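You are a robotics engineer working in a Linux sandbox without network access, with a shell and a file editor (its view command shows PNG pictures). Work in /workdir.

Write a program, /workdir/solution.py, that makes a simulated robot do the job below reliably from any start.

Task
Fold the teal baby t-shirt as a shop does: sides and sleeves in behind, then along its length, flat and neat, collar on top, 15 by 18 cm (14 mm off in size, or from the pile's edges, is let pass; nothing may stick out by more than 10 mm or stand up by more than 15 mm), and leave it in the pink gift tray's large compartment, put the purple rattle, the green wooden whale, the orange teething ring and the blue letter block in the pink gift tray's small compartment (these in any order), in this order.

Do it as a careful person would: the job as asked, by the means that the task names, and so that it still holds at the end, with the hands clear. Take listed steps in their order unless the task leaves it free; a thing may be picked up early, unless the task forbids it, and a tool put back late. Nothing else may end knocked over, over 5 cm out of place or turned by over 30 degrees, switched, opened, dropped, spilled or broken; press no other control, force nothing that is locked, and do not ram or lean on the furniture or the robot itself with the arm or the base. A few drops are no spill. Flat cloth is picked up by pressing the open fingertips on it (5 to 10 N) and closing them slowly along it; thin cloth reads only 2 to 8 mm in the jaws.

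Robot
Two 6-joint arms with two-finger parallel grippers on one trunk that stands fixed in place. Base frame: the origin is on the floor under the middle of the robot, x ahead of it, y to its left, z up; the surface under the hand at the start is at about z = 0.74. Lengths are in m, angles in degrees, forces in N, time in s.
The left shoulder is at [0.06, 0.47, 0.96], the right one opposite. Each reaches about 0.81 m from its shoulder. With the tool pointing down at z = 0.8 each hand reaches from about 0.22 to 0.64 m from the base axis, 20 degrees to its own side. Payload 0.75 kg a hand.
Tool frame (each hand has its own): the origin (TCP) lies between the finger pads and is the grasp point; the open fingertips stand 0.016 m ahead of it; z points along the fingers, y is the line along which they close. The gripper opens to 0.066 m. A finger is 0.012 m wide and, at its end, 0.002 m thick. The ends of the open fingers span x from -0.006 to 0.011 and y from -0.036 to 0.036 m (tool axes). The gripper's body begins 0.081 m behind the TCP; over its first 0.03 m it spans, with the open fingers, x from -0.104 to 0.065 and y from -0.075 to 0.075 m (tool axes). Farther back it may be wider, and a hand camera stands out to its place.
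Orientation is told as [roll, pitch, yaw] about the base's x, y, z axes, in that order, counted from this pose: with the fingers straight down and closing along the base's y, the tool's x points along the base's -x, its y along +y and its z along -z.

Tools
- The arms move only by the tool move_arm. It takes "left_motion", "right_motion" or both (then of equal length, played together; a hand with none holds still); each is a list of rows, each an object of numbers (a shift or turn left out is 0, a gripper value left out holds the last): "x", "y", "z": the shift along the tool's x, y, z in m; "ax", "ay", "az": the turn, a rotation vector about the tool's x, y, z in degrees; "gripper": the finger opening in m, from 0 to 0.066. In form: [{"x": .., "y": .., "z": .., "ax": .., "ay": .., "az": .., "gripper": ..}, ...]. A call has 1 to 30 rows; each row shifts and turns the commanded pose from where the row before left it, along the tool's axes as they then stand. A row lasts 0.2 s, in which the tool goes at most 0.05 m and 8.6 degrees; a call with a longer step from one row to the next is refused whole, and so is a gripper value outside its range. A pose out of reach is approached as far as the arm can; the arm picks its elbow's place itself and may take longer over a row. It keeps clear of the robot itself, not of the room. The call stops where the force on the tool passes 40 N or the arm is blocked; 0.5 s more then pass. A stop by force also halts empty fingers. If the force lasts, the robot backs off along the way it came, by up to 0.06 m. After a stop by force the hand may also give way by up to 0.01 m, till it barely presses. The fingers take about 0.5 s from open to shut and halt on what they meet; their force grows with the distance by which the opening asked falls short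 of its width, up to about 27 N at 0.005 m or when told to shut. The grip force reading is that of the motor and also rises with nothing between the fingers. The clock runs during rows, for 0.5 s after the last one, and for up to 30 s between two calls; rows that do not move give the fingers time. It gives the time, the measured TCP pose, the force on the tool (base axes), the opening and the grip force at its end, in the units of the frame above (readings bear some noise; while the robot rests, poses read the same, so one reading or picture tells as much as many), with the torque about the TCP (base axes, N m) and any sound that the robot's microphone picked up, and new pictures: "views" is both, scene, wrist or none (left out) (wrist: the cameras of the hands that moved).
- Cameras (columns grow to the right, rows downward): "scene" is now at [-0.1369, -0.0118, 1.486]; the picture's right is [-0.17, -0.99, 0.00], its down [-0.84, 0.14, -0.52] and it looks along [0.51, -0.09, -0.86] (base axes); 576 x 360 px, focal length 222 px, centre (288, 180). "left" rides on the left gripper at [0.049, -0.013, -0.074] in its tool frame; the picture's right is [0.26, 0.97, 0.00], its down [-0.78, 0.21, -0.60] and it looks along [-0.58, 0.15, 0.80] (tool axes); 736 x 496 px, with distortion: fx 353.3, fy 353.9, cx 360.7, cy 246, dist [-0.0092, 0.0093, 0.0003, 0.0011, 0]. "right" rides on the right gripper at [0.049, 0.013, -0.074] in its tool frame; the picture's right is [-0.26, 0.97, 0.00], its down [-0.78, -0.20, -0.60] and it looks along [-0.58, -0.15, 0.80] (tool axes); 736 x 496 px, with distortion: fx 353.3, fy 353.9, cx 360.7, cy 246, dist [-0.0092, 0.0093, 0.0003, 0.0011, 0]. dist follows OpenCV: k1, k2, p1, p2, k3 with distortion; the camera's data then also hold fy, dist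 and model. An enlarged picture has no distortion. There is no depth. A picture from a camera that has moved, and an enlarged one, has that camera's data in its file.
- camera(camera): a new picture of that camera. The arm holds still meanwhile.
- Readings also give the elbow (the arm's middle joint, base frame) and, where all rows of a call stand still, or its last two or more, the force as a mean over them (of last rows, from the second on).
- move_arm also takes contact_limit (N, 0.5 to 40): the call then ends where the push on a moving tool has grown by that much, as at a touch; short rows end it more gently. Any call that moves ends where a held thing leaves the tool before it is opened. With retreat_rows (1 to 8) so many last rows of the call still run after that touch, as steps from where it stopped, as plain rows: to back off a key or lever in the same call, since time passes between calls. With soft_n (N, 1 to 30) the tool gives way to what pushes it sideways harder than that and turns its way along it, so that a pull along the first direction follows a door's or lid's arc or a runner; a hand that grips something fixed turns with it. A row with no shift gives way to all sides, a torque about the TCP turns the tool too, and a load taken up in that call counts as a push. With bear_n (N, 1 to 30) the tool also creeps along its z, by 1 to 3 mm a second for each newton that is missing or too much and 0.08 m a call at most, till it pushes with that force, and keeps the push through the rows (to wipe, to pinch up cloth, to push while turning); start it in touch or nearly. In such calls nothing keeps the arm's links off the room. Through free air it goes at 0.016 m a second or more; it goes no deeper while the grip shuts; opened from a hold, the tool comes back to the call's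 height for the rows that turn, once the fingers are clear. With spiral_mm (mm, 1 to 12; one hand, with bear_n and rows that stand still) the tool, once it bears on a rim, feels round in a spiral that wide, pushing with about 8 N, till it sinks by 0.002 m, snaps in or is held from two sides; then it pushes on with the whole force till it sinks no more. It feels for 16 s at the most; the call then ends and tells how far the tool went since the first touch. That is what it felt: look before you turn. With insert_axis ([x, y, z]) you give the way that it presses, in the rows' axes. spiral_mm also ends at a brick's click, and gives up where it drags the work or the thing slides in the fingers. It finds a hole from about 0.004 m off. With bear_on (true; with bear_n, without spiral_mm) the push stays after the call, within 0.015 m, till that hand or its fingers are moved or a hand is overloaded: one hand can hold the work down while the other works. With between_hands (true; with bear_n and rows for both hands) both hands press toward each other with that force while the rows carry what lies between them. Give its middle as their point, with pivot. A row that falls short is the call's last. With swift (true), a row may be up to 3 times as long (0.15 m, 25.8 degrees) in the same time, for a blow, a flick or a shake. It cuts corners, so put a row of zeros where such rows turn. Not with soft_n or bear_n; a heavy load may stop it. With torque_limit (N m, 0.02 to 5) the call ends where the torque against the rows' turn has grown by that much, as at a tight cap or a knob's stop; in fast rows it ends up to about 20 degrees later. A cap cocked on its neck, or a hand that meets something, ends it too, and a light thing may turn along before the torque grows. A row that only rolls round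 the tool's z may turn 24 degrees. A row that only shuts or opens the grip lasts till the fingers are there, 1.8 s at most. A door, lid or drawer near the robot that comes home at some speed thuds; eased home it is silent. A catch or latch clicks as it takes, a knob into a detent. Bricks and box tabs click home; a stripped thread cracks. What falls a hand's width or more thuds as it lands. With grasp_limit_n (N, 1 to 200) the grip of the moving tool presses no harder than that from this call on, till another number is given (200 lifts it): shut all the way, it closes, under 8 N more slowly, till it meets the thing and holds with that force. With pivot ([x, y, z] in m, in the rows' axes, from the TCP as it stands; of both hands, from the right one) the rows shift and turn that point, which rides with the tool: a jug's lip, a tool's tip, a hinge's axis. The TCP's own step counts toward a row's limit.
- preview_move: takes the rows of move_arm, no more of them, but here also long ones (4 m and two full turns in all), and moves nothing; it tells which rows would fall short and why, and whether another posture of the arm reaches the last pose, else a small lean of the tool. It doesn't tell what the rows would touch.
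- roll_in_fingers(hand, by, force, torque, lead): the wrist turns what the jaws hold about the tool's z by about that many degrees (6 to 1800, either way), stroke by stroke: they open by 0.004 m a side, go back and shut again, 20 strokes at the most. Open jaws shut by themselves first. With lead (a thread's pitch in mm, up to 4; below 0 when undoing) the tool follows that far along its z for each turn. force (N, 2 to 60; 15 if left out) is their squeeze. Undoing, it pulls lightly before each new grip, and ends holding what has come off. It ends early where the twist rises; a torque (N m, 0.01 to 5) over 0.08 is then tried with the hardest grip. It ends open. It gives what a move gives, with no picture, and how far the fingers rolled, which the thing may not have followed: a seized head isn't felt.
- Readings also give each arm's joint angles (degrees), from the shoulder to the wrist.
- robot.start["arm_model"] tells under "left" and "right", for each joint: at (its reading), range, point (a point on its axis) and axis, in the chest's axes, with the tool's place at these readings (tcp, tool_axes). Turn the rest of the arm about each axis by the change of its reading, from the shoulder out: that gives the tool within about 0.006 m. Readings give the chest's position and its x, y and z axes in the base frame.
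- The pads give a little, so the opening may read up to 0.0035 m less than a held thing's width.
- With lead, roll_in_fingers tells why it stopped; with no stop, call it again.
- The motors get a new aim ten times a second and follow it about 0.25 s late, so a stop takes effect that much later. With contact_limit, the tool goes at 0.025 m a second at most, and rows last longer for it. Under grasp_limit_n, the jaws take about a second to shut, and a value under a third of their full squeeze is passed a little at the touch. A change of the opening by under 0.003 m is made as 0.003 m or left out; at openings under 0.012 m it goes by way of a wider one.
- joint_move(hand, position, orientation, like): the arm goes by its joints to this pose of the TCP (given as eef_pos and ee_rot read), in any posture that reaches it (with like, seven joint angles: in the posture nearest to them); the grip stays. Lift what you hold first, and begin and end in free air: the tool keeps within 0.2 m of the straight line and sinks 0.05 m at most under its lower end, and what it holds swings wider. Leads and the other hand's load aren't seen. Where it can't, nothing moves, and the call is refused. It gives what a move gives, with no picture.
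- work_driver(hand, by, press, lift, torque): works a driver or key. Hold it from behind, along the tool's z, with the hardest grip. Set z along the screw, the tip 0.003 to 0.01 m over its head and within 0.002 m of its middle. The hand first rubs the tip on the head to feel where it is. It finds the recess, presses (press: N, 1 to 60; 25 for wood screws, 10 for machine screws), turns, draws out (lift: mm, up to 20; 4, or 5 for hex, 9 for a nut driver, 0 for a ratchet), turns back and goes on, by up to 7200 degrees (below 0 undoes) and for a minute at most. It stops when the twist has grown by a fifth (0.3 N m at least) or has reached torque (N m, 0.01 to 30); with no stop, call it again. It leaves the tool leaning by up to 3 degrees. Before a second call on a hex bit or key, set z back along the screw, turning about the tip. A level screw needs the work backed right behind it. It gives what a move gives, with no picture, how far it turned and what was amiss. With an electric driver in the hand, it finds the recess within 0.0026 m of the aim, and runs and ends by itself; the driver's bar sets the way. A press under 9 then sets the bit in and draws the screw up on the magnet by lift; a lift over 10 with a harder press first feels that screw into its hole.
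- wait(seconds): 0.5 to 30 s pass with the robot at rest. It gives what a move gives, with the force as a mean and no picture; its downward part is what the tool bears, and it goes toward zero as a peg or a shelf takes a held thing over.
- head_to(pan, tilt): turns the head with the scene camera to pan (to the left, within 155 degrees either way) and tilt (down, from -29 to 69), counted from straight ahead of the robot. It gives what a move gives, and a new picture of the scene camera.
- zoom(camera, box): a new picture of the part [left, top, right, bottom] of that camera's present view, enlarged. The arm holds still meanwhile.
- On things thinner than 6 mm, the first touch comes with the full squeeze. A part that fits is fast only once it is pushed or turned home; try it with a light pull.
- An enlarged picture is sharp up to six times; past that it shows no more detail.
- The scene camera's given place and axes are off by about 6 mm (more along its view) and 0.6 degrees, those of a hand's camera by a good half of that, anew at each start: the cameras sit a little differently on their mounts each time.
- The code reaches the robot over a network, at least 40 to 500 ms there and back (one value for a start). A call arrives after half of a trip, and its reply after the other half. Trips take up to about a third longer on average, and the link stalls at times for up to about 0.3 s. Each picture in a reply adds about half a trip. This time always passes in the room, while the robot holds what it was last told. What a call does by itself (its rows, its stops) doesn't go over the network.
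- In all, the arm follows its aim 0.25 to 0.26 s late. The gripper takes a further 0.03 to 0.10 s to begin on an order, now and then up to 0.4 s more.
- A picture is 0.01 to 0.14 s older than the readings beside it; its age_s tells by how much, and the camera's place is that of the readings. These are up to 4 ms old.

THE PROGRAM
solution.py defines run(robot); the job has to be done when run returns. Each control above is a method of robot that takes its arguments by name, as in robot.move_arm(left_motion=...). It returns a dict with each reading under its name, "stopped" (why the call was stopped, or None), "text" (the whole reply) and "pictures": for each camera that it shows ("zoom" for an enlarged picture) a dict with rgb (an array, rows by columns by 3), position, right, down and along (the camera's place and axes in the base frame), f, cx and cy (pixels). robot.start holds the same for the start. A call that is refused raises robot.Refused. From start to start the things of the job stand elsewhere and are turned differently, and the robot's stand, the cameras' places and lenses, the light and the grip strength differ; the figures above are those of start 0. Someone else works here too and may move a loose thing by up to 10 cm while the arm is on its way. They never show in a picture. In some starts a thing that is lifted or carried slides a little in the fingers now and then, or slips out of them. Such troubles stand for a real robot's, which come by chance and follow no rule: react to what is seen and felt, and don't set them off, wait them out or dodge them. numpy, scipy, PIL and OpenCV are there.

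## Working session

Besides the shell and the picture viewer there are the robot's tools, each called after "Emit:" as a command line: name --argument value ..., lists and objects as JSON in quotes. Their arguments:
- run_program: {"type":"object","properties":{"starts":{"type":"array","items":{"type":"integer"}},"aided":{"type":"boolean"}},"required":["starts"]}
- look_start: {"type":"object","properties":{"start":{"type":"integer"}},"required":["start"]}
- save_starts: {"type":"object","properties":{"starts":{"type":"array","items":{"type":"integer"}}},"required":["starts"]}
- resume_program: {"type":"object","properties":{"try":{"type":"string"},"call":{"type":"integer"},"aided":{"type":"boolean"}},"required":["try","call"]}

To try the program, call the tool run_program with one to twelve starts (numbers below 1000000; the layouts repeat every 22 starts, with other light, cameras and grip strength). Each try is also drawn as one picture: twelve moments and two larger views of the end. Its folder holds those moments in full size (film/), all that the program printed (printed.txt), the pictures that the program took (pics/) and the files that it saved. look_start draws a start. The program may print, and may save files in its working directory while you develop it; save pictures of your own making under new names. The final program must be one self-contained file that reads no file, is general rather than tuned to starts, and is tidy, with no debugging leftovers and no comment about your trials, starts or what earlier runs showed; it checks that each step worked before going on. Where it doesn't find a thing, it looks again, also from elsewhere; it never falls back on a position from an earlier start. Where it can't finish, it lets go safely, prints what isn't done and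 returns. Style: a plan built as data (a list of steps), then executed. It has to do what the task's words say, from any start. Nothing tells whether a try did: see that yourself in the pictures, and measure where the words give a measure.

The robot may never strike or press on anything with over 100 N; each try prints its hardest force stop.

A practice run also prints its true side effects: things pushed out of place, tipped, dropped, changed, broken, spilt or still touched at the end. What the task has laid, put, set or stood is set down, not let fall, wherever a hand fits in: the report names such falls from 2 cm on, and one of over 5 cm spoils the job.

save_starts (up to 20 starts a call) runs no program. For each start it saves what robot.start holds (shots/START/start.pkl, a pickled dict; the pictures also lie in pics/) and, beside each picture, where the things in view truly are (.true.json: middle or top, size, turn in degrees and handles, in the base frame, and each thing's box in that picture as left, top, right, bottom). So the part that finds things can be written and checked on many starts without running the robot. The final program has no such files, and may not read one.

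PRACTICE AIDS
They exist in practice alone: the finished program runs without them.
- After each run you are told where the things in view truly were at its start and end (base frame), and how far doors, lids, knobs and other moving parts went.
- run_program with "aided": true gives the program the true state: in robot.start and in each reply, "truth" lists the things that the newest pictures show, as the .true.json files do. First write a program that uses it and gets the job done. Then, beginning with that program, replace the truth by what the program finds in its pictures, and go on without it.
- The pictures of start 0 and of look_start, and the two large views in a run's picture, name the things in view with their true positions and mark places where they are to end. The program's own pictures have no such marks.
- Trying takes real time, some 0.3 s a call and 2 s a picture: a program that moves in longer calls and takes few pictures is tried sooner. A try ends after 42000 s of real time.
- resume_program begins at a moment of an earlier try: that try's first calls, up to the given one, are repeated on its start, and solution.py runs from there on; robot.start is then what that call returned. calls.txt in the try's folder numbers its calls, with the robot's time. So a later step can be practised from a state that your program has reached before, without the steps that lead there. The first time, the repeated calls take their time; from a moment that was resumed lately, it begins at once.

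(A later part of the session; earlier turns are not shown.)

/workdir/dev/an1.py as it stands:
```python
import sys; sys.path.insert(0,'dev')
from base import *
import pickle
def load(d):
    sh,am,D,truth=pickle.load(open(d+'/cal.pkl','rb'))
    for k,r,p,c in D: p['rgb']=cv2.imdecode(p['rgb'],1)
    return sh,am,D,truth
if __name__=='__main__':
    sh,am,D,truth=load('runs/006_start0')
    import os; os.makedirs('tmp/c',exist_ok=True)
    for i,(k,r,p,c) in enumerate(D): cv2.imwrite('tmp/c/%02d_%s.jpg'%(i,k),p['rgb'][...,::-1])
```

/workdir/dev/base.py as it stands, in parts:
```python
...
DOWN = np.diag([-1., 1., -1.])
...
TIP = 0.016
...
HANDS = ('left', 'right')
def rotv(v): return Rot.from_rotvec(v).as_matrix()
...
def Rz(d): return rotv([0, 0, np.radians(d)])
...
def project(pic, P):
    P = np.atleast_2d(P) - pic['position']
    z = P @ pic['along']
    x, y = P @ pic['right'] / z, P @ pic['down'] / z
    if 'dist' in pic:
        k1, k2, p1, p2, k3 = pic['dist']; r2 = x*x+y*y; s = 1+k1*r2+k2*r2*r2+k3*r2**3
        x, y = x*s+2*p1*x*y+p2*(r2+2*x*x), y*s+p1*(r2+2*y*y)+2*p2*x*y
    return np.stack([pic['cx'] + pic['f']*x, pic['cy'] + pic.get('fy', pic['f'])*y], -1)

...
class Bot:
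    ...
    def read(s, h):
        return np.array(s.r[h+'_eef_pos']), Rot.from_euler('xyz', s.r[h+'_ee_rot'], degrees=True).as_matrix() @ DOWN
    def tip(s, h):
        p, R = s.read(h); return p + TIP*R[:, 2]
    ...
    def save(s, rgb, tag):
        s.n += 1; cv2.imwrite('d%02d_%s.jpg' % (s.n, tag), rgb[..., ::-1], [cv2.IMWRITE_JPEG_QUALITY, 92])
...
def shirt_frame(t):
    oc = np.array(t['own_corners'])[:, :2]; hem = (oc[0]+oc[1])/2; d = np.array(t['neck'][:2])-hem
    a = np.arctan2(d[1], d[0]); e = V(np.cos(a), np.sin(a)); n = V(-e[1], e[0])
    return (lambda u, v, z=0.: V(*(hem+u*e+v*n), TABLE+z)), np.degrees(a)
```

View /workdir/tmp/a.png

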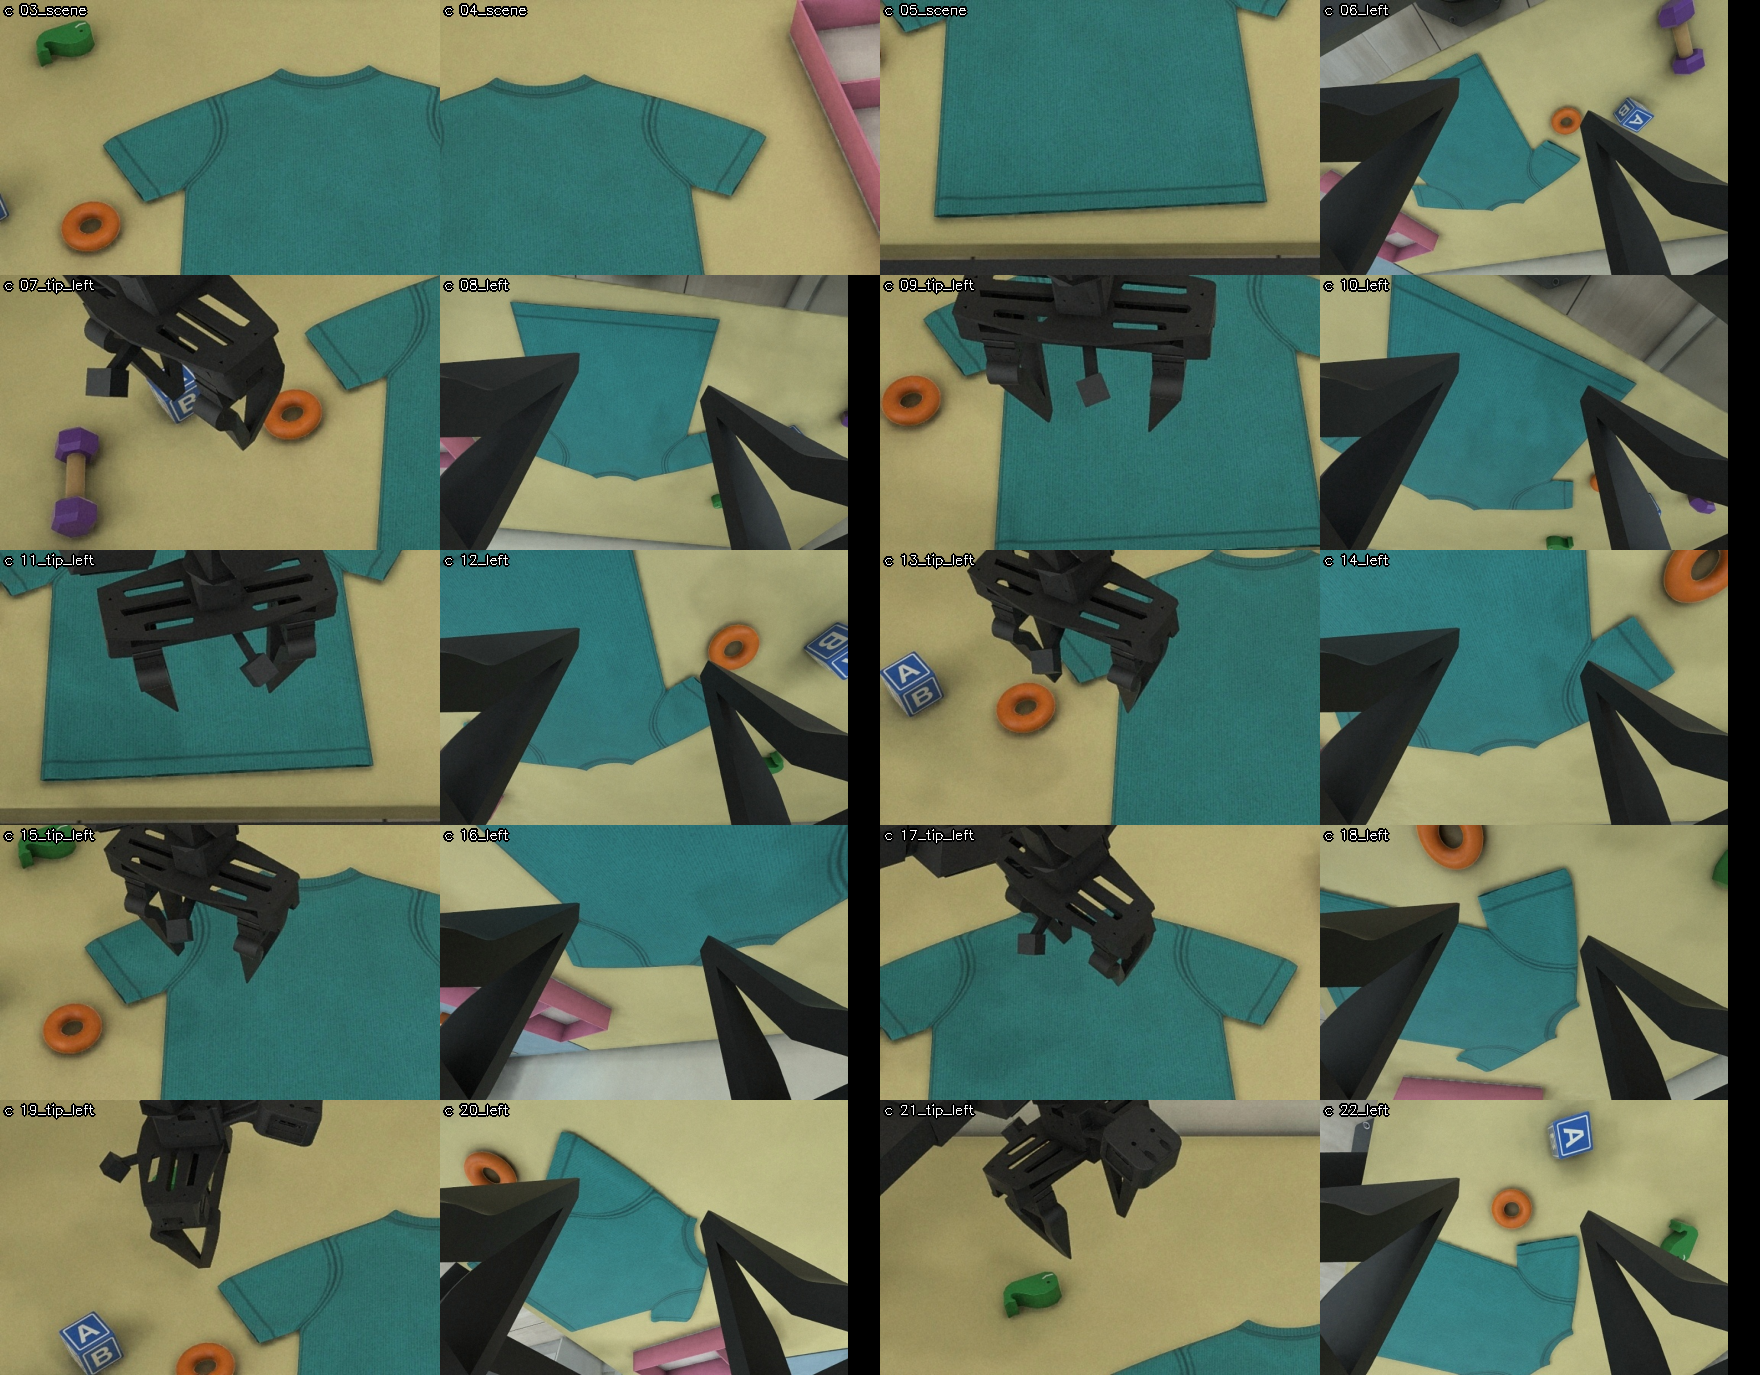

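```bash
cd /workdir; cat > dev/an2.py <<'E'
import sys; sys.path.insert(0,'dev')
from an1 import *
from scipy.optimize import least_squares
def rays(pic, uv):
    uv=np.atleast_2d(uv).astype(float)
    x=(uv[:,0]-pic['cx'])/pic['f']; y=(uv[:,1]-pic['cy'])/pic.get('fy',pic['f'])
    if 'dist' in pic:
        q=cv2.undistortPoints(np.stack([x,y],-1)[:,None],np.eye(3),np.array(pic['dist']))[:,0]; x,y=q.T
    return np.stack([x,y,np.ones_like(x)],-1)
def camR(pic):
    R=np.stack([pic['right'],pic['down'],pic['along']],1); u,_,v=np.linalg.svd(R); return u@v
def hit(c,R,r,z):
    d=r@R.T; return c+d*((z-c[2])/d[:,2])[:,None]
def edge_pts(pic):
    rgb=cv2.GaussianBlur(pic['rgb'],(0,0),0.8).astype(np.float32); r,g,b=rgb[...,0],rgb[...,1],rgb[...,2]
    s=r+g+b+1
    teal=((g-r)/s>0.09)&((b-r)/s>0.07)&(s>100)&(abs(g-b)/s<0.12)
    yel=((r-b)/s>0.05)&((g-b)/s>0.05)&(abs(r-g)/s<0.06)&(s>200)
    teal=cv2.morphologyEx(teal.astype(np.uint8),cv2.MORPH_OPEN,np.ones((5,5),np.uint8))
    near=cv2.dilate(cv2.erode(yel.astype(np.uint8),np.ones((3,3),np.uint8)),np.ones((9,9),np.uint8))>0
    dark=cv2.dilate(cv2.erode((s<130).astype(np.uint8),np.ones((5,5),np.uint8)),np.ones((15,15),np.uint8))>0
    P=np.concatenate([c[:,0] for c in cv2.findContours(teal,cv2.RETR_EXTERNAL,cv2.CHAIN_APPROX_NONE)[0] if len(c)>40])
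    H,W=teal.shape
    k=near[P[:,1],P[:,0]]&~dark[P[:,1],P[:,0]]&(P[:,0]>4)&(P[:,1]>4)&(P[:,0]<W-5)&(P[:,1]<H-5)
    P=P[k].astype(float)
    # subpixel on red channel
    m=cv2.GaussianBlur(teal.astype(np.float32),(0,0),2); gx=cv2.Sobel(m,-1,1,0); gy=cv2.Sobel(m,-1,0,1)
    n=-np.stack([gx[P[:,1].astype(int),P[:,0].astype(int)],gy[P[:,1].astype(int),P[:,0].astype(int)]],-1); n/=np.linalg.norm(n,axis=1,keepdims=True)+1e-9
    ts=np.arange(-3,4.01,0.25); Q=(P[:,None]+ts[None,:,None]*n[:,None]).astype(np.float32)
    pr=cv2.remap(r,Q[...,0],Q[...,1],cv2.INTER_LINEAR); d=np.maximum(np.diff(pr,axis=1),0)**2
    t=(d*(ts[1:]+ts[:-1])/2).sum(1)/(d.sum(1)+1e-9)
    return P+t[:,None]*n+0.5
def polydist(P,poly):
    A=poly; B=np.roll(poly,-1,0); e=B-A
    t=np.clip(((P[:,None]-A)*e).sum(-1)/(e*e).sum(-1),0,1); D=P[:,None]-(A+t[...,None]*e); d=np.linalg.norm(D,axis=-1); i=d.argmin(1); j=np.arange(len(P))
    return d[j,i]*np.sign(e[i,0]*D[j,i,1]-e[i,1]*D[j,i,0])
if __name__=='__main__':
    half=np.array([(0,0.135),(0.207,0.137),(0.196,0.175),(0.268,0.214),(0.296,0.17),(0.316,0.135),(0.348,0.062),(0.358,0.046),(0.347,0.025)])
    def poly(h,nk): return np.concatenate([h,[(nk,0)],h[::-1]*[1,-1]])
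    data=[]
    for s in (0,3,7,10):
        sh,am,D,truth=load(f'runs/006_start{s}'); S,ang=shirt_frame(sh)
        data.append((S(0,0)[:2],Rz(ang)[:2,:2],[(D[i][2]['position'],camR(D[i][2]),rays(D[i][2],edge_pts(D[i][2])[::3])) for i in (3,4,5)]))
    def res(x):
        pl=poly(x[:18].reshape(-1,2),x[18]); o=[]
        for k,(org,Rs,L) in enumerate(data):
            e=x[19+6*k:25+6*k]
            for c,R,r in L: o.append(polydist((hit(c+e[:3],rotv(e[3:])@R,r,0.743)[:,:2]-org)@Rs,pl)/0.0005)
            o.append(e/np.array([.004]*3+[.007]*3))
        o.append((x[:18]-half.ravel())/0.004); o.append([x[0]/0.00003,(x[1]-0.135)/0.00003,(x[18]-0.3445)/0.00003])
        return np.concatenate(o)
    r=least_squares(res,np.r_[half.ravel(),0.344,np.zeros(24)],loss='soft_l1',x_scale=0.001,max_nfev=15)
    print(r.x[:18].reshape(-1,2).round(4).tolist(),r.x[18]); print((r.x[19:].reshape(-1,6)*[1000,1000,1000,57.3,57.3,57.3]).round(2)); print(np.median(abs(r.fun))*0.5)
    np.save('tmp/poly.npy',poly(r.x[:18].reshape(-1,2),r.x[18]))
E
python3 dev/an2.py
cat > dev/an3.py <<'E'
from an2 import *
pl=np.load('tmp/poly.npy'); out=[]
for s in (0,3,7,10):
    sh,am,D,truth=load(f'runs/006_start{s}'); S,ang=shirt_frame(sh); org=S(0,0)[:2]; Rs=Rz(ang)[:2,:2]
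    for k,r,p,cm in D:
        if k not in HANDS: continue
        rr=rays(p,edge_pts(p)[::3]); c=p['position']; R=camR(p)
        def res(e,sc=0.0007):
            Q=hit(c+e[:3],rotv(e[3:])@R,rr,0.743)
            return np.r_[polydist((Q[:,:2]-org)@Rs,pl)/sc,e/np.array([.02]*3+[.1]*3)]
        x=least_squares(res,np.zeros(6),x_scale=[.01]*3+[.05]*3,args=(0.005,),loss='soft_l1').x
        f=least_squares(res,x,x_scale=[.01]*3+[.05]*3,loss='cauchy'); x=f.x
        Rt=Rot.from_euler('xyz',r[k+'_ee_rot'],degrees=True).as_matrix()@DOWN; tip=np.array(r[k+'_eef_pos'])+TIP*Rt[:,2]
        tt=c+x[:3]+rotv(x[3:])@(tip-c)
        sd=np.sqrt(np.diag(np.linalg.inv(f.jac.T@f.jac)))
        out.append((s,k,r,x,sd,c,R,rr,org,Rs))
        if s in (0,3): print(s,k[0],tip.round(2),'dtip',((tt-tip)*1000).round(1),'drot',np.degrees(x[3:]).round(1),'tool',np.degrees(Rt.T@x[3:]).round(1),'res %.2f n %d'%(np.median(abs(f.fun))*0.7,len(rr)),r[k+'_joint angles'])
pickle.dump(out,open('tmp/fits.pkl','wb'))
E
PYTHONPATH=dev python3 dev/an3.py
```

```text
[[0.0002, 0.1356], [0.2055, 0.1358], [0.1911, 0.1729], [0.2666, 0.2208], [0.2955, 0.1717], [0.3151, 0.1331], [0.3475, 0.0593], [0.3585, 0.0462], [0.3474, 0.0243]] 0.34423636389728024
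[[ 2.7  -0.51 -7.21 -0.15 -0.08 -0.37]
 [ 0.92 -3.68 -7.21  0.22  0.64 -0.52]
 [-1.66  1.54 -5.15 -0.24  0.26  0.9 ]
 [-2.67  0.47  4.86 -0.13 -0.12 -0.28]]
0.09305718013504308Traceback (most recent call last):
  File "/workdir/dev/an3.py", line 1, in <module>
    from an2 import *
  File "/workdir/dev/an2.py", line 2, in <module>
    from an1 import *
  File "/workdir/dev/an1.py", line 2, in <module>
    from base import *
  File "/workdir/dev/base.py", line 1, in <module>
    import numpy as np, cv2, time, json
ModuleNotFoundError: No module named 'cv2'
```

```bash
cd /workdir; python3 dev/an3.py
```

```text
0 l [0.27 0.22 0.95] dtip [-3.6 -7.7  3.4] drot [-2.2  0.8  2.7] tool [ 2.2 -0.8 -2.7] res 0.19 n 230 [50.0, -3.8, 0.0, 113.1, -0.1, 71.1, 10.2]
0 l [0.27 0.05 0.93] dtip [-3.2 -7.4  3.1] drot [-2.1  1.4  2.5] tool [ 2.3  1.  -2.5] res 0.10 n 338 [63.5, 23.6, 0.0, 79.3, -0.5, 77.4, 53.2]
0 l [0.27 0.   0.86] dtip [-2.  -6.7  2. ] drot [-2.   1.4  2.6] tool [ 1.8  1.7 -2.6] res 0.09 n 350 [66.0, 37.0, 0.0, 70.4, -0.6, 73.4, 76.1]
0 l [0.35 0.15 0.86] dtip [-0.5 -6.1  2.7] drot [-2.2  0.8  3. ] tool [ 2.3 -0.4 -2.9] res 0.12 n 212 [47.6, 23.0, 0.0, 95.3, -0.6, 62.8, 18.1]
0 l [0.42 0.1  0.83] dtip [-0.  -5.   2.2] drot [-2.3  0.7  2.8] tool [ 2.3 -0.5 -2.8] res 0.14 n 238 [45.9, 39.5, 0.0, 71.4, -0.6, 69.4, 16.1]
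0 l [0.45 0.   0.85] dtip [-0.3 -5.9  2.8] drot [-2.1  0.9  2.8] tool [ 1.3 -1.  -3.3] res 0.10 n 201 [50.2, 47.6, 0.0, 54.3, -0.6, 64.1, 0.7]
0 l [0.48 0.22 0.84] dtip [-0.6 -3.4  2.3] drot [-2.2 -0.   2.9] tool [ 0.  -2.2 -2.9] res 0.26 n 343 [30.6, 33.8, 0.0, 79.1, 0.0, 68.0, -59.2]
0 l [0.58 0.2  0.88] dtip [-4.  -2.6 -1.1] drot [-2.5 -0.1  2.4] tool [-1.6 -1.8 -2.4] res 0.57 n 266 [27.3, 60.7, 0.0, 20.7, -0.2, 97.9, -102.4]
0 l [0.4  0.28 0.9 ] dtip [-2.9 -5.2  1.3] drot [-2.1  0.   2.7] tool [ 1.1 -2.1 -2.4] res 0.13 n 228 [35.2, 19.6, 0.0, 93.8, -10.8, 78.0, -41.5]
0 l [0.3  0.2  0.82] dtip [-1.8 -6.1  3.7] drot [-1.7  0.5  3.2] tool [ 1.5 -1.  -3.2] res 0.31 n 254 [48.3, 15.8, 0.0, 116.0, -0.6, 49.1, -1.5]
0 l [ 0.3  -0.07  0.86] dtip [-1.8 -6.6  2.8] drot [-2.2  1.4  1.8] tool [ 2.2  1.3 -1.8] res 0.10 n 433 [66.1, 65.1, 0.0, 16.9, -0.6, 98.1, 64.3]
0 l [0.28 0.23 0.94] dtip [-3.2 -7.4  3.8] drot [-2.2  0.7  2.7] tool [ 2.1 -0.9 -2.7] res 0.16 n 234 [47.6, -3.1, 0.0, 113.4, -0.4, 69.8, 6.2]
0 r [ 0.27 -0.22  0.95] dtip [ 0.6 -6.4  5.5] drot [-1.4  2.  -2.7] tool [-0.2  2.4  2.7] res 0.18 n 187 [50.1, -3.9, 0.0, 112.8, 0.0, 70.8, 10.2]
0 r [ 0.27 -0.05  0.93] dtip [ 0.3 -6.8  5.2] drot [-1.5  1.8 -2.6] tool [1.2 2.1 2.6] res 0.12 n 358 [63.3, 23.3, 0.0, 78.9, -0.1, 77.3, 53.2]
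0 r [ 0.27 -0.    0.86] dtip [ 0.4 -6.   5.6] drot [-1.4  2.  -2.7] tool [1.7 1.7 2.7] res 0.10 n 299 [65.9, 36.4, 0.0, 70.4, -0.3, 73.2, 75.7]
0 r [ 0.35 -0.15  0.85] dtip [ 1.9 -5.6  4.3] drot [-1.2  2.3 -2.8] tool [-0.1  2.6  2.8] res 0.12 n 245 [47.8, 23.1, 0.0, 95.2, 0.0, 62.5, 17.9]
0 r [ 0.42 -0.1   0.83] dtip [ 0.8 -5.4  4.8] drot [-1.2  2.4 -2.7] tool [-0.2  2.7  2.7] res 0.12 n 206 [46.1, 39.0, 0.0, 71.7, 0.0, 69.0, 16.0]
0 r [ 0.45 -0.    0.86] dtip [-0.4 -5.9  2.4] drot [-1.1  2.2 -2.7] tool [-0.2  2.2  2.9] res 0.09 n 202 [50.3, 47.2, 0.0, 53.7, 0.1, 64.4, 0.4]
0 r [ 0.48 -0.22  0.84] dtip [ 1.7 -3.7  2.5] drot [-0.9  1.8 -2.9] tool [-1.8  0.8  2.9] res 0.37 n 284 [30.5, 34.2, 0.0, 78.8, 0.5, 68.1, -59.4]
0 r [ 0.58 -0.2   0.88] dtip [-0.7 -4.8 -1. ] drot [-0.3  1.9 -3.1] tool [-1.6 -1.   3.1] res 0.42 n 202 [27.7, 59.7, 0.0, 23.3, 0.4, 97.3, -102.4]
0 r [ 0.4  -0.28  0.89] dtip [ 4.2 -5.4  5.9] drot [-1.2  1.6 -2.8] tool [-2.   1.4  2.3] res 0.15 n 151 [34.7, 19.0, 0.0, 94.8, -10.4, 77.6, -42.2]
0 r [ 0.3  -0.2   0.82] dtip [ 4.6 -4.7  3.6] drot [-1.3  2.2 -3. ] tool [-0.9  2.4  3. ] res 0.22 n 163 [48.2, 15.7, 0.0, 115.9, 0.0, 49.0, -2.0]
0 r [0.3  0.07 0.86] dtip [-0.5 -7.8  6. ] drot [-1.4  1.9 -2.4] tool [1.4 2.  2.4] res 0.11 n 298 [66.5, 64.5, 0.0, 17.9, -0.3, 97.8, 65.0]
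0 r [ 0.28 -0.22  0.95] dtip [ 0.6 -6.7  5.7] drot [-1.3  2.1 -2.7] tool [-0.3  2.4  2.7] res 0.13 n 193 [48.6, -2.8, 0.0, 112.4, 0.1, 70.1, 7.4]
3 l [0.27 0.22 0.95] dtip [5.8 2.  0. ] drot [ 2.2 -1.9 -4.1] tool [-2.9 -0.1  4.1] res 0.18 n 235 [49.9, -3.3, 0.0, 112.2, -0.2, 71.6, 10.1]
3 l [0.27 0.05 0.93] dtip [ 3.9 -1.1 -1.2] drot [ 1.5 -2.4 -3.8] tool [-1.9 -2.1  3.8] res 0.11 n 326 [63.6, 23.4, 0.0, 79.2, -0.5, 77.2, 53.4]
3 l [0.27 0.   0.86] dtip [ 2.8 -1.4 -2.3] drot [ 1.2 -2.4 -4. ] tool [-0.7 -2.7  4. ] res 0.12 n 333 [65.9, 36.6, 0.0, 70.8, -0.6, 72.9, 76.0]
3 l [0.35 0.15 0.85] dtip [ 3.4  0.8 -1.6] drot [ 2.1 -1.8 -4.6] tool [-2.8 -0.6  4.6] res 0.12 n 203 [47.7, 22.9, 0.0, 95.7, -0.3, 62.3, 18.2]
3 l [0.42 0.1  0.83] dtip [ 4.   1.  -2.1] drot [ 2.2 -1.8 -4.3] tool [-2.8 -0.5  4.3] res 0.16 n 241 [46.0, 39.1, 0.0, 72.1, -0.3, 68.8, 16.1]
3 l [0.45 0.   0.85] dtip [ 3.2 -3.4 -2.5] drot [ 2.9 -2.8 -3.3] tool [-3.1  0.4  4.2] res 0.10 n 226 [50.4, 47.3, 0.0, 54.4, -0.6, 63.9, 0.6]
3 l [0.48 0.22 0.84] dtip [ 4.5  0.9 -0.5] drot [ 3.  -1.3 -4.3] tool [-1.4  3.1  4.3] res 0.19 n 340 [30.6, 33.8, 0.0, 79.6, 0.2, 67.4, -59.3]
3 l [0.58 0.2  0.88] dtip [ 2.5  1.1 -5.5] drot [ 2.9 -1.3 -2. ] tool [0.8 3.  2. ] res 0.46 n 244 [27.6, 58.7, 0.0, 25.3, 0.0, 95.8, -102.4]
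3 l [0.4  0.28 0.89] dtip [6.7 1.7 1.1] drot [ 2.6 -0.8 -4.3] tool [-2.3  2.5  3.8] res 0.15 n 143 [35.0, 19.4, 0.0, 94.2, -10.7, 77.9, -42.0]
3 l [0.3  0.2  0.82] dtip [3.5 0.4 0.5] drot [ 2.2 -1.4 -5.3] tool [-2.5  0.8  5.3] res 0.20 n 221 [48.5, 15.8, 0.0, 115.9, -0.5, 48.9, -1.3]
3 l [ 0.3  -0.07  0.86] dtip [ 1.9 -1.7  2.1] drot [ 0.4 -2.9 -2.5] tool [-0.5 -2.9  2.5] res 0.11 n 374 [66.2, 67.3, 0.0, 12.9, -0.5, 100.5, 64.8]
3 l [0.28 0.23 0.95] dtip [ 5.5  1.6 -0.2] drot [ 2.3 -1.9 -4.1] tool [-3.   0.   4.1] res 0.18 n 235 [48.8, -2.9, 0.0, 112.5, -0.4, 70.5, 8.0]
3 r [ 0.27 -0.22  0.95] dtip [ 0.2 -2.9  3.2] drot [ 1.4  1.4 -3.1] tool [-2.   0.2  3.1] res 0.20 n 162 [49.9, -3.8, 0.0, 112.5, 0.3, 71.1, 9.9]
3 r [ 0.27 -0.05  0.93] dtip [ 0.7 -3.8  2.5] drot [ 1.1  1.3 -2.9] tool [-1.3  1.   2.9] res 0.13 n 354 [63.4, 23.3, 0.0, 78.8, 0.1, 77.5, 52.8]
3 r [ 0.27 -0.    0.86] dtip [ 1.6 -4.   3.4] drot [ 0.9  1.2 -3.1] tool [-0.7  1.4  3.1] res 0.09 n 298 [65.8, 36.2, 0.0, 70.7, -0.1, 73.1, 75.8]
3 r [ 0.35 -0.15  0.86] dtip [ 2.4 -3.1  2.5] drot [ 1.5  1.3 -3.4] tool [-2.   0.4  3.4] res 0.11 n 247 [47.8, 22.8, 0.0, 95.5, 0.3, 62.7, 18.0]
3 r [ 0.42 -0.1   0.83] dtip [ 2.7 -3.2  4.1] drot [ 1.6  1.7 -3.2] tool [-2.2  0.6  3.2] res 0.13 n 209 [45.9, 39.1, 0.0, 71.6, 0.3, 69.3, 15.9]
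3 r [ 0.45 -0.    0.85] dtip [ 1.7 -3.1  3.7] drot [ 1.7  1.8 -2.7] tool [-1.7 -0.2  3.3] res 0.13 n 196 [50.4, 47.0, 0.0, 54.5, 0.2, 63.7, 0.5]
3 r [ 0.48 -0.22  0.84] dtip [ 1.9 -1.9  3.5] drot [ 1.5  1.5 -3.3] tool [-1.5 -1.5  3.3] res 0.34 n 267 [30.6, 34.0, 0.0, 79.5, 0.9, 67.5, -59.4]
3 r [ 0.58 -0.2   0.88] dtip [ 0.8 -1.9 -1.1] drot [ 1.6  1.8 -3.1] tool [-0.3 -2.4  3.1] res 0.57 n 256 [27.6, 58.6, 0.0, 25.5, 0.6, 95.7, -102.3]
3 r [ 0.4  -0.28  0.9 ] dtip [ 2.9 -3.3  2.3] drot [ 1.6  1.5 -3. ] tool [-2.5 -1.4  2.5] res 0.15 n 151 [34.8, 19.2, 0.0, 94.4, -10.1, 77.9, -42.3]
3 r [ 0.3  -0.2   0.82] dtip [ 2.8 -2.3  3. ] drot [ 1.2  1.5 -3.9] tool [-2.   0.   3.9] res 0.28 n 212 [48.4, 16.1, 0.0, 115.4, 0.4, 49.0, -2.4]
3 r [0.3  0.07 0.86] dtip [ 2.6 -2.7  3.6] drot [ 1.   1.3 -2.3] tool [-1.   1.2  2.3] res 0.11 n 319 [66.2, 66.4, 0.0, 13.7, -0.1, 99.7, 64.8]
3 r [ 0.28 -0.23  0.95] dtip [-0.1 -2.2  3.1] drot [ 1.4  1.4 -3.1] tool [-2.   0.1  3.1] res 0.18 n 165 [48.2, -2.8, 0.0, 112.5, 0.3, 70.4, 6.6]
```

```bash
cd /workdir; cat > dev/an4.py <<'E'
from an2 import *
pl=np.load('tmp/poly.npy'); F=pickle.load(open('tmp/fits.pkl','rb'))
def screws(m,q):
    R=np.eye(3); t=np.zeros(3); A=[];P=[]
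    for i in (0,1,3,4,5,6):
        a=np.array(m['axis'][i]); a/=np.linalg.norm(a); p=np.array(m['point'][i])+[0,0,0.96]
        A.append(R@a); P.append(R@p+t); Q=rotv(a*np.radians(q[i]-m['at'][i])); t=t+R@(p-Q@p); R=R@Q
    return np.array(A),np.array(P),R@(np.array(m['tcp'])+[0,0,.96])+t
def tips_px(p):
    s=cv2.GaussianBlur(p['rgb'],(0,0),1).astype(int).sum(-1); return s
for s in (0,3,7,10):
  sh,am,D,truth=load(f'runs/006_start{s}')
  for h in HANDS:
    L=[]
    for (s_,k,r,x,sd,c,R,rr,org,Rs) in F:
        if s_!=s or k!=h: continue
        A,P,tcp=screws(am[h],r[h+'_joint angles']); Rt=Rot.from_euler('xyz',r[h+'_ee_rot'],degrees=True).as_matrix()@DOWN
        tip=np.array(r[h+'_eef_pos'])+TIP*Rt[:,2]
        # gravity torque proxies
        tq=np.array([ (np.cross(0.8*(P[2]-P[1])+1.2*(P[3]-P[1])+1.2*((P[5]+P[4])/2-P[1]),[0,0,-1])@A[1]), np.cross(1.2*(P[3]-P[2])+1.2*((P[5]+P[4])/2-P[2]),[0,0,-1])@A[2], np.cross(P[5]-P[4],[0,0,-1])@A[4]])
        L.append((A,P,Rt,tip,c,R,rr,org,Rs,x,tq))
    def pose(e,l):
        A,P,Rt,tip,c,R=l[:6]; dq=e[:6].copy(); dq[[1,2,4]]+=e[12:15]*l[10]
        M=np.eye(3); t=np.zeros(3)
        for a,p,d in zip(A,P,dq): Q=rotv(a*d); t=t+M@(p-Q@p); M=M@Q
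        return M@(c+Rt@e[6:9])+t, M@rotv(Rt@e[9:12])@R, M@tip+t
    for sag in (1e-6,0.05):
        def res(e,sc):
            o=[e/np.r_[[.02,.02,.02,.05,.05,.05],[.003]*3,[.006]*3,[sag]*3]]
            for l in L:
                c,R,_=pose(e,l); Q=hit(c,R,l[6][::2],0.743); o.append(polydist((Q[:,:2]-l[7])@l[8],pl)/sc)
            return np.concatenate(o)
        e=least_squares(res,np.zeros(15),x_scale=0.01,args=(0.005,),loss='soft_l1',max_nfev=10).x
        f=least_squares(res,e,x_scale=0.01,args=(0.001,),loss='soft_l1',max_nfev=20); e=f.x
        dd=[]
        for l in L:
            c,R,tt=pose(e,l); x=l[9]; loc=R.T@(tt-c); t2=l[4]+x[:3]+rotv(x[3:])@l[5]@loc; dd.append((t2-tt)*1000)
        print(s,h[0],'dq',np.degrees(e[:6]).round(2),'mount',(e[6:9]*1000).round(1),np.degrees(e[9:12]).round(2),'sag',e[12:].round(3),'res %.2f'%np.median(abs(f.fun)),'tiprms',np.sqrt(np.mean(np.square(dd),0)).round(1))
E
python3 dev/an4.py
```

```text
0 l dq [-0.46 -0.03  0.08  2.05 -1.25  1.44] mount [ 0.7 -1.5 -3. ] [ 0.14  0.14 -0.04] sag [ 0. -0. -0.] res 0.61 tiprms [1.9 0.7 1.3]
0 l dq [-0.5  -0.74  0.61  2.1  -1.14  1.56] mount [ 0.1 -1.9 -1.8] [0.09 0.26 0.12] sag [ 0.006 -0.012 -0.024] res 0.47 tiprms [1.5 0.7 1.5]
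0 r dq [-0.42  0.17 -0.92  0.47  2.33  2.21] mount [-1.1 -1.  -2. ] [0.18 0.74 0.27] sag [-0. -0.  0.] res 0.62 tiprms [2.4 1.1 1.8]
0 r dq [-0.41  1.01 -1.24  0.47  2.24  2.3 ] mount [-0.  -1.7 -3.8] [0.11 0.54 0.17] sag [-0.005  0.002 -0.011] res 0.50 tiprms [1.8 1.4 1.7]
3 l dq [ 1.01  0.01  0.21 -3.19 -0.54 -2.5 ] mount [-2.  -0.4 -0.1] [-0.05  0.64 -0.45] sag [-0. -0.  0.] res 0.46 tiprms [1.2 0.9 1.8]
3 l dq [ 0.97  0.91  0.34 -3.17 -0.86 -2.22] mount [-1.  -0.1 -3.7] [-0.06  0.5  -0.18] sag [-0.006 -0.007 -0.017] res 0.49 tiprms [1.  0.9 1.8]
3 r dq [-0.81 -0.29  0.27  1.59  0.12  2.16] mount [-0.4 -2.2 -1.6] [-0.48 -0.22 -0.08] sag [-0. -0. -0.] res 0.41 tiprms [1.4 1.1 1.5]
3 r dq [-0.81 -0.11  0.39  1.6   0.02  2.11] mount [-0.2 -2.2 -2.8] [-0.48 -0.23 -0.03] sag [-0.001 -0.004 -0.021] res 0.44 tiprms [1.4 1.2 1.4]
7 l dq [-0.21 -0.37  0.18  0.8  -0.57  0.44] mount [ 3.9 -0.  -0.2] [ 0.12 -0.29 -0.18] sag [ 0. -0. -0.] res 0.34 tiprms [0.9 0.7 1.6]
7 l dq [-0.23 -0.36  0.5   0.82 -0.67  0.49] mount [ 4.  -0.1 -1.4] [ 0.1  -0.27 -0.12] sag [ 0.001 -0.008 -0.054] res 0.25 tiprms [1.  0.6 1.7]
7 r dq [-1.22 -0.47  0.43  3.41 -0.37 -1.11] mount [-0.8 -0.5 -2.9] [-0.04  0.15 -0.3 ] sag [-0. -0.  0.] res 0.60 tiprms [1.2 1.1 2.7]
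7 r dq [-1.21 -0.32  0.81  3.43 -0.51 -0.99] mount [-0.6 -0.4 -4. ] [-0.    0.13 -0.44] sag [-0.001 -0.01   0.018] res 0.64 tiprms [1.2 1.2 2.6]
10 l dq [-0.58 -0.14  0.4   1.67 -0.86  3.9 ] mount [ 4.   2.1 -7.5] [-0.22  0.02 -0.11] sag [ 0. -0. -0.] res 0.39 tiprms [0.9 1.1 1.5]
10 l dq [-0.6  -0.35  0.65  1.7  -0.84  3.82] mount [ 3.9  1.8 -7.6] [-0.25  0.07 -0.17] sag [ 0.002 -0.006 -0.036] res 0.34 tiprms [0.8 1.  1.6]
10 r dq [-0.46 -0.47  0.56  1.88 -1.13  1.97] mount [0.2 1.6 0.9] [ 0.05 -0.1   0.27] sag [ 0. -0. -0.] res 0.94 tiprms [1.5 1.6 3.3]
10 r dq [-0.5  -1.07  1.01  1.94 -1.05  1.88] mount [-0.3  2.2  1.3] [0.12 0.04 0.35] sag [ 0.005 -0.009 -0.024] res 0.75 tiprms [1.7 1.5 3.2]
```

```bash
cd /workdir; cat > dev/an5.py <<'E'
from an2 import *
import json
cr=[]; obs={h:[] for h in HANDS}
def apex(p,guess,d):
    v=cv2.GaussianBlur(p['rgb'],(0,0),0.7).max(-1).astype(float); x,y=guess; w=v[y-35:y+35,x-35:x+35]
    w=cv2.resize(w,None,fx=4,fy=4,interpolation=cv2.INTER_LINEAR)
    th=(np.percentile(w,5)+np.percentile(w,50))/2; m=(w<th).astype(np.uint8); n,lab,st,_=cv2.connectedComponentsWithStats(m); k=1+st[1:,4].argmax()
    Y,X=np.nonzero(lab==k); sc=X*d[0]+Y*d[1]; i=sc>sc.max()-1.5
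    return np.array([(X[i].mean()+.5)/4+x-35,(Y[i].mean()+.5)/4+y-35])
G={'left':[((248,145),(0.7,-0.7)),((484,200),(-0.15,-1))],'right':[((478,147),(-0.7,-0.7)),((248,203),(0.15,-1))]}
for s in range(26):
    d=pickle.load(open(f'shots/{s}/start.pkl','rb'))
    for h in HANDS:
        p=d['pictures'][h]; Rt=Rot.from_euler('xyz',d[h+'_ee_rot'],degrees=True).as_matrix()@DOWN; o=np.array(d[h+'_eef_pos'])
        c=Rt.T@(p['position']-o); R=Rt.T@camR(p); A=[apex(p,*g) for g in G[h]]
        obs[h].append((c,R,rays(p,np.array(A))))
        if s<3: print(s,h,p['f'],p['cx'],p['cy'],p['rgb'].shape,c.round(4),np.round(A,1).tolist())
        if s<3:
            for a in A:
                x,y=a.astype(int); im=cv2.resize(p['rgb'][y-30:y+60,x-45:x+45],None,fx=3,fy=3); cv2.circle(im,(int((a[0]-x+45)*3),int((a[1]-y+30)*3)),3,(255,0,0),1); cr.append(np.clip(im*1.6,0,255).astype(np.uint8))
cv2.imwrite('tmp/a.png',np.vstack([np.hstack(cr[i:i+6]) for i in (0,6)])[...,::-1])
for h in HANDS:
    for k in (0,1):
        P=np.array([hit(c,R,r[k:k+1],0.016)[0] for c,R,r in obs[h]]); print(h,k,np.median(P,0).round(4),(1.48*np.median(abs(P-np.median(P,0)),0)).round(4))
    print(np.mean([o[0] for o in obs[h]],0),np.std([o[0] for o in obs[h]],0))
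# colours
for s in range(26):
    d=pickle.load(open(f'shots/{s}/start.pkl','rb')); p=d['pictures']['scene']; T={t['name'].split()[-1]:t for t in json.load(open(f'shots/{s}/pics/000_scene.true.json'))['things']}
    def col(P): u,v=project(p,P)[0].astype(int); return np.median(p['rgb'][v-2:v+3,u-2:u+3].reshape(-1,3),0).astype(int)
    c=np.array(T['t-shirt']['centre']); tb=col(c+[-0.08,-0.19,0]); print(s,p['f'],tb,col(c+[-0.08,0,0]),end=' | ' if s%3<2 else '\n')
E
python3 dev/an5.py
```

```text
0 left 353.3 360.7 246.0 (496, 736, 3) [ 0.0488 -0.0126 -0.0739] [[251.1, 142.0], [484.2, 199.5]]
0 right 353.3 360.7 246.0 (496, 736, 3) [ 0.0485  0.0123 -0.0742] [[477.3, 146.5], [249.5, 202.5]]
1 left 353.3 360.7 246.0 (496, 736, 3) [ 0.0482 -0.0134 -0.0736] [[238.8, 139.6], [479.0, 197.8]]
1 right 353.3 360.7 246.0 (496, 736, 3) [ 0.0482  0.0137 -0.0744] [[489.4, 158.9], [248.1, 215.0]]
2 left 353.3 360.7 246.0 (496, 736, 3) [ 0.0486 -0.0131 -0.0738] [[237.3, 147.6], [471.0, 205.0]]
2 right 353.3 360.7 246.0 (496, 736, 3) [ 0.0488  0.0137 -0.0744] [[468.7, 149.3], [248.8, 202.5]]
left 0 [ 0.0081 -0.0328  0.016 ] [0.0022 0.0028 0.    ]
left 1 [0.0079 0.0329 0.016 ] [0.0022 0.0011 0.    ]
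[ 0.04858517 -0.0129108  -0.07367534] [0.00055461 0.00032567 0.00066117]
right 0 [0.0081 0.0332 0.016 ] [0.0022 0.0017 0.    ]
right 1 [ 0.0079 -0.0334  0.016 ] [0.002 0.002 0.   ]
[ 0.04849961  0.01291513 -0.074206  ] [0.0004113  0.00045027 0.00011524]
0 221.5 [180 169 117] [ 45 107 103] | 1 227.8 [152 142 100] [39 92 92] | 2 266.1 [172 163 115] [ 46 109 108]
3 269.2 [163 155 112] [ 42 103 102] | 4 233.4 [160 151 104] [42 99 97] | 5 243.7 [192 180 127] [ 53 120 116]
6 280.4 [238 226 155] [ 69 157 150] | 7 290.3 [181 171 128] [ 48 114 118] | 8 238.3 [176 160 109] [ 48 104 103]
9 277.6 [179 161 114] [ 49 105 104] | 10 214.7 [180 169 120] [ 46 107 105] | 11 259.4 [158 147 102] [38 91 87]
12 240.0 [164 147  98] [42 96 90] | 13 218.8 [152 145 104] [ 44 109 109] | 14 262.4 [178 161 108] [ 48 107 103]
15 250.2 [172 161 112] [ 46 104 100] | 16 230.1 [150 149 107] [36 90 93] | 17 266.1 [183 169 117] [ 50 116 111]
18 259.2 [189 170 114] [ 51 111 104] | 19 226.9 [142 128  86] [37 84 80] | 20 240.5 [157 149 103] [39 96 96]
21 234.4 [159 143  94] [42 91 86] | 22 264.0 [173 163 116] [40 96 95] | 23 230.5 [150 142 100] [37 89 90]
24 252.0 [163 157 108] [ 44 105 102] | 25 287.3 [181 167 117] [ 49 113 112] | 
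```

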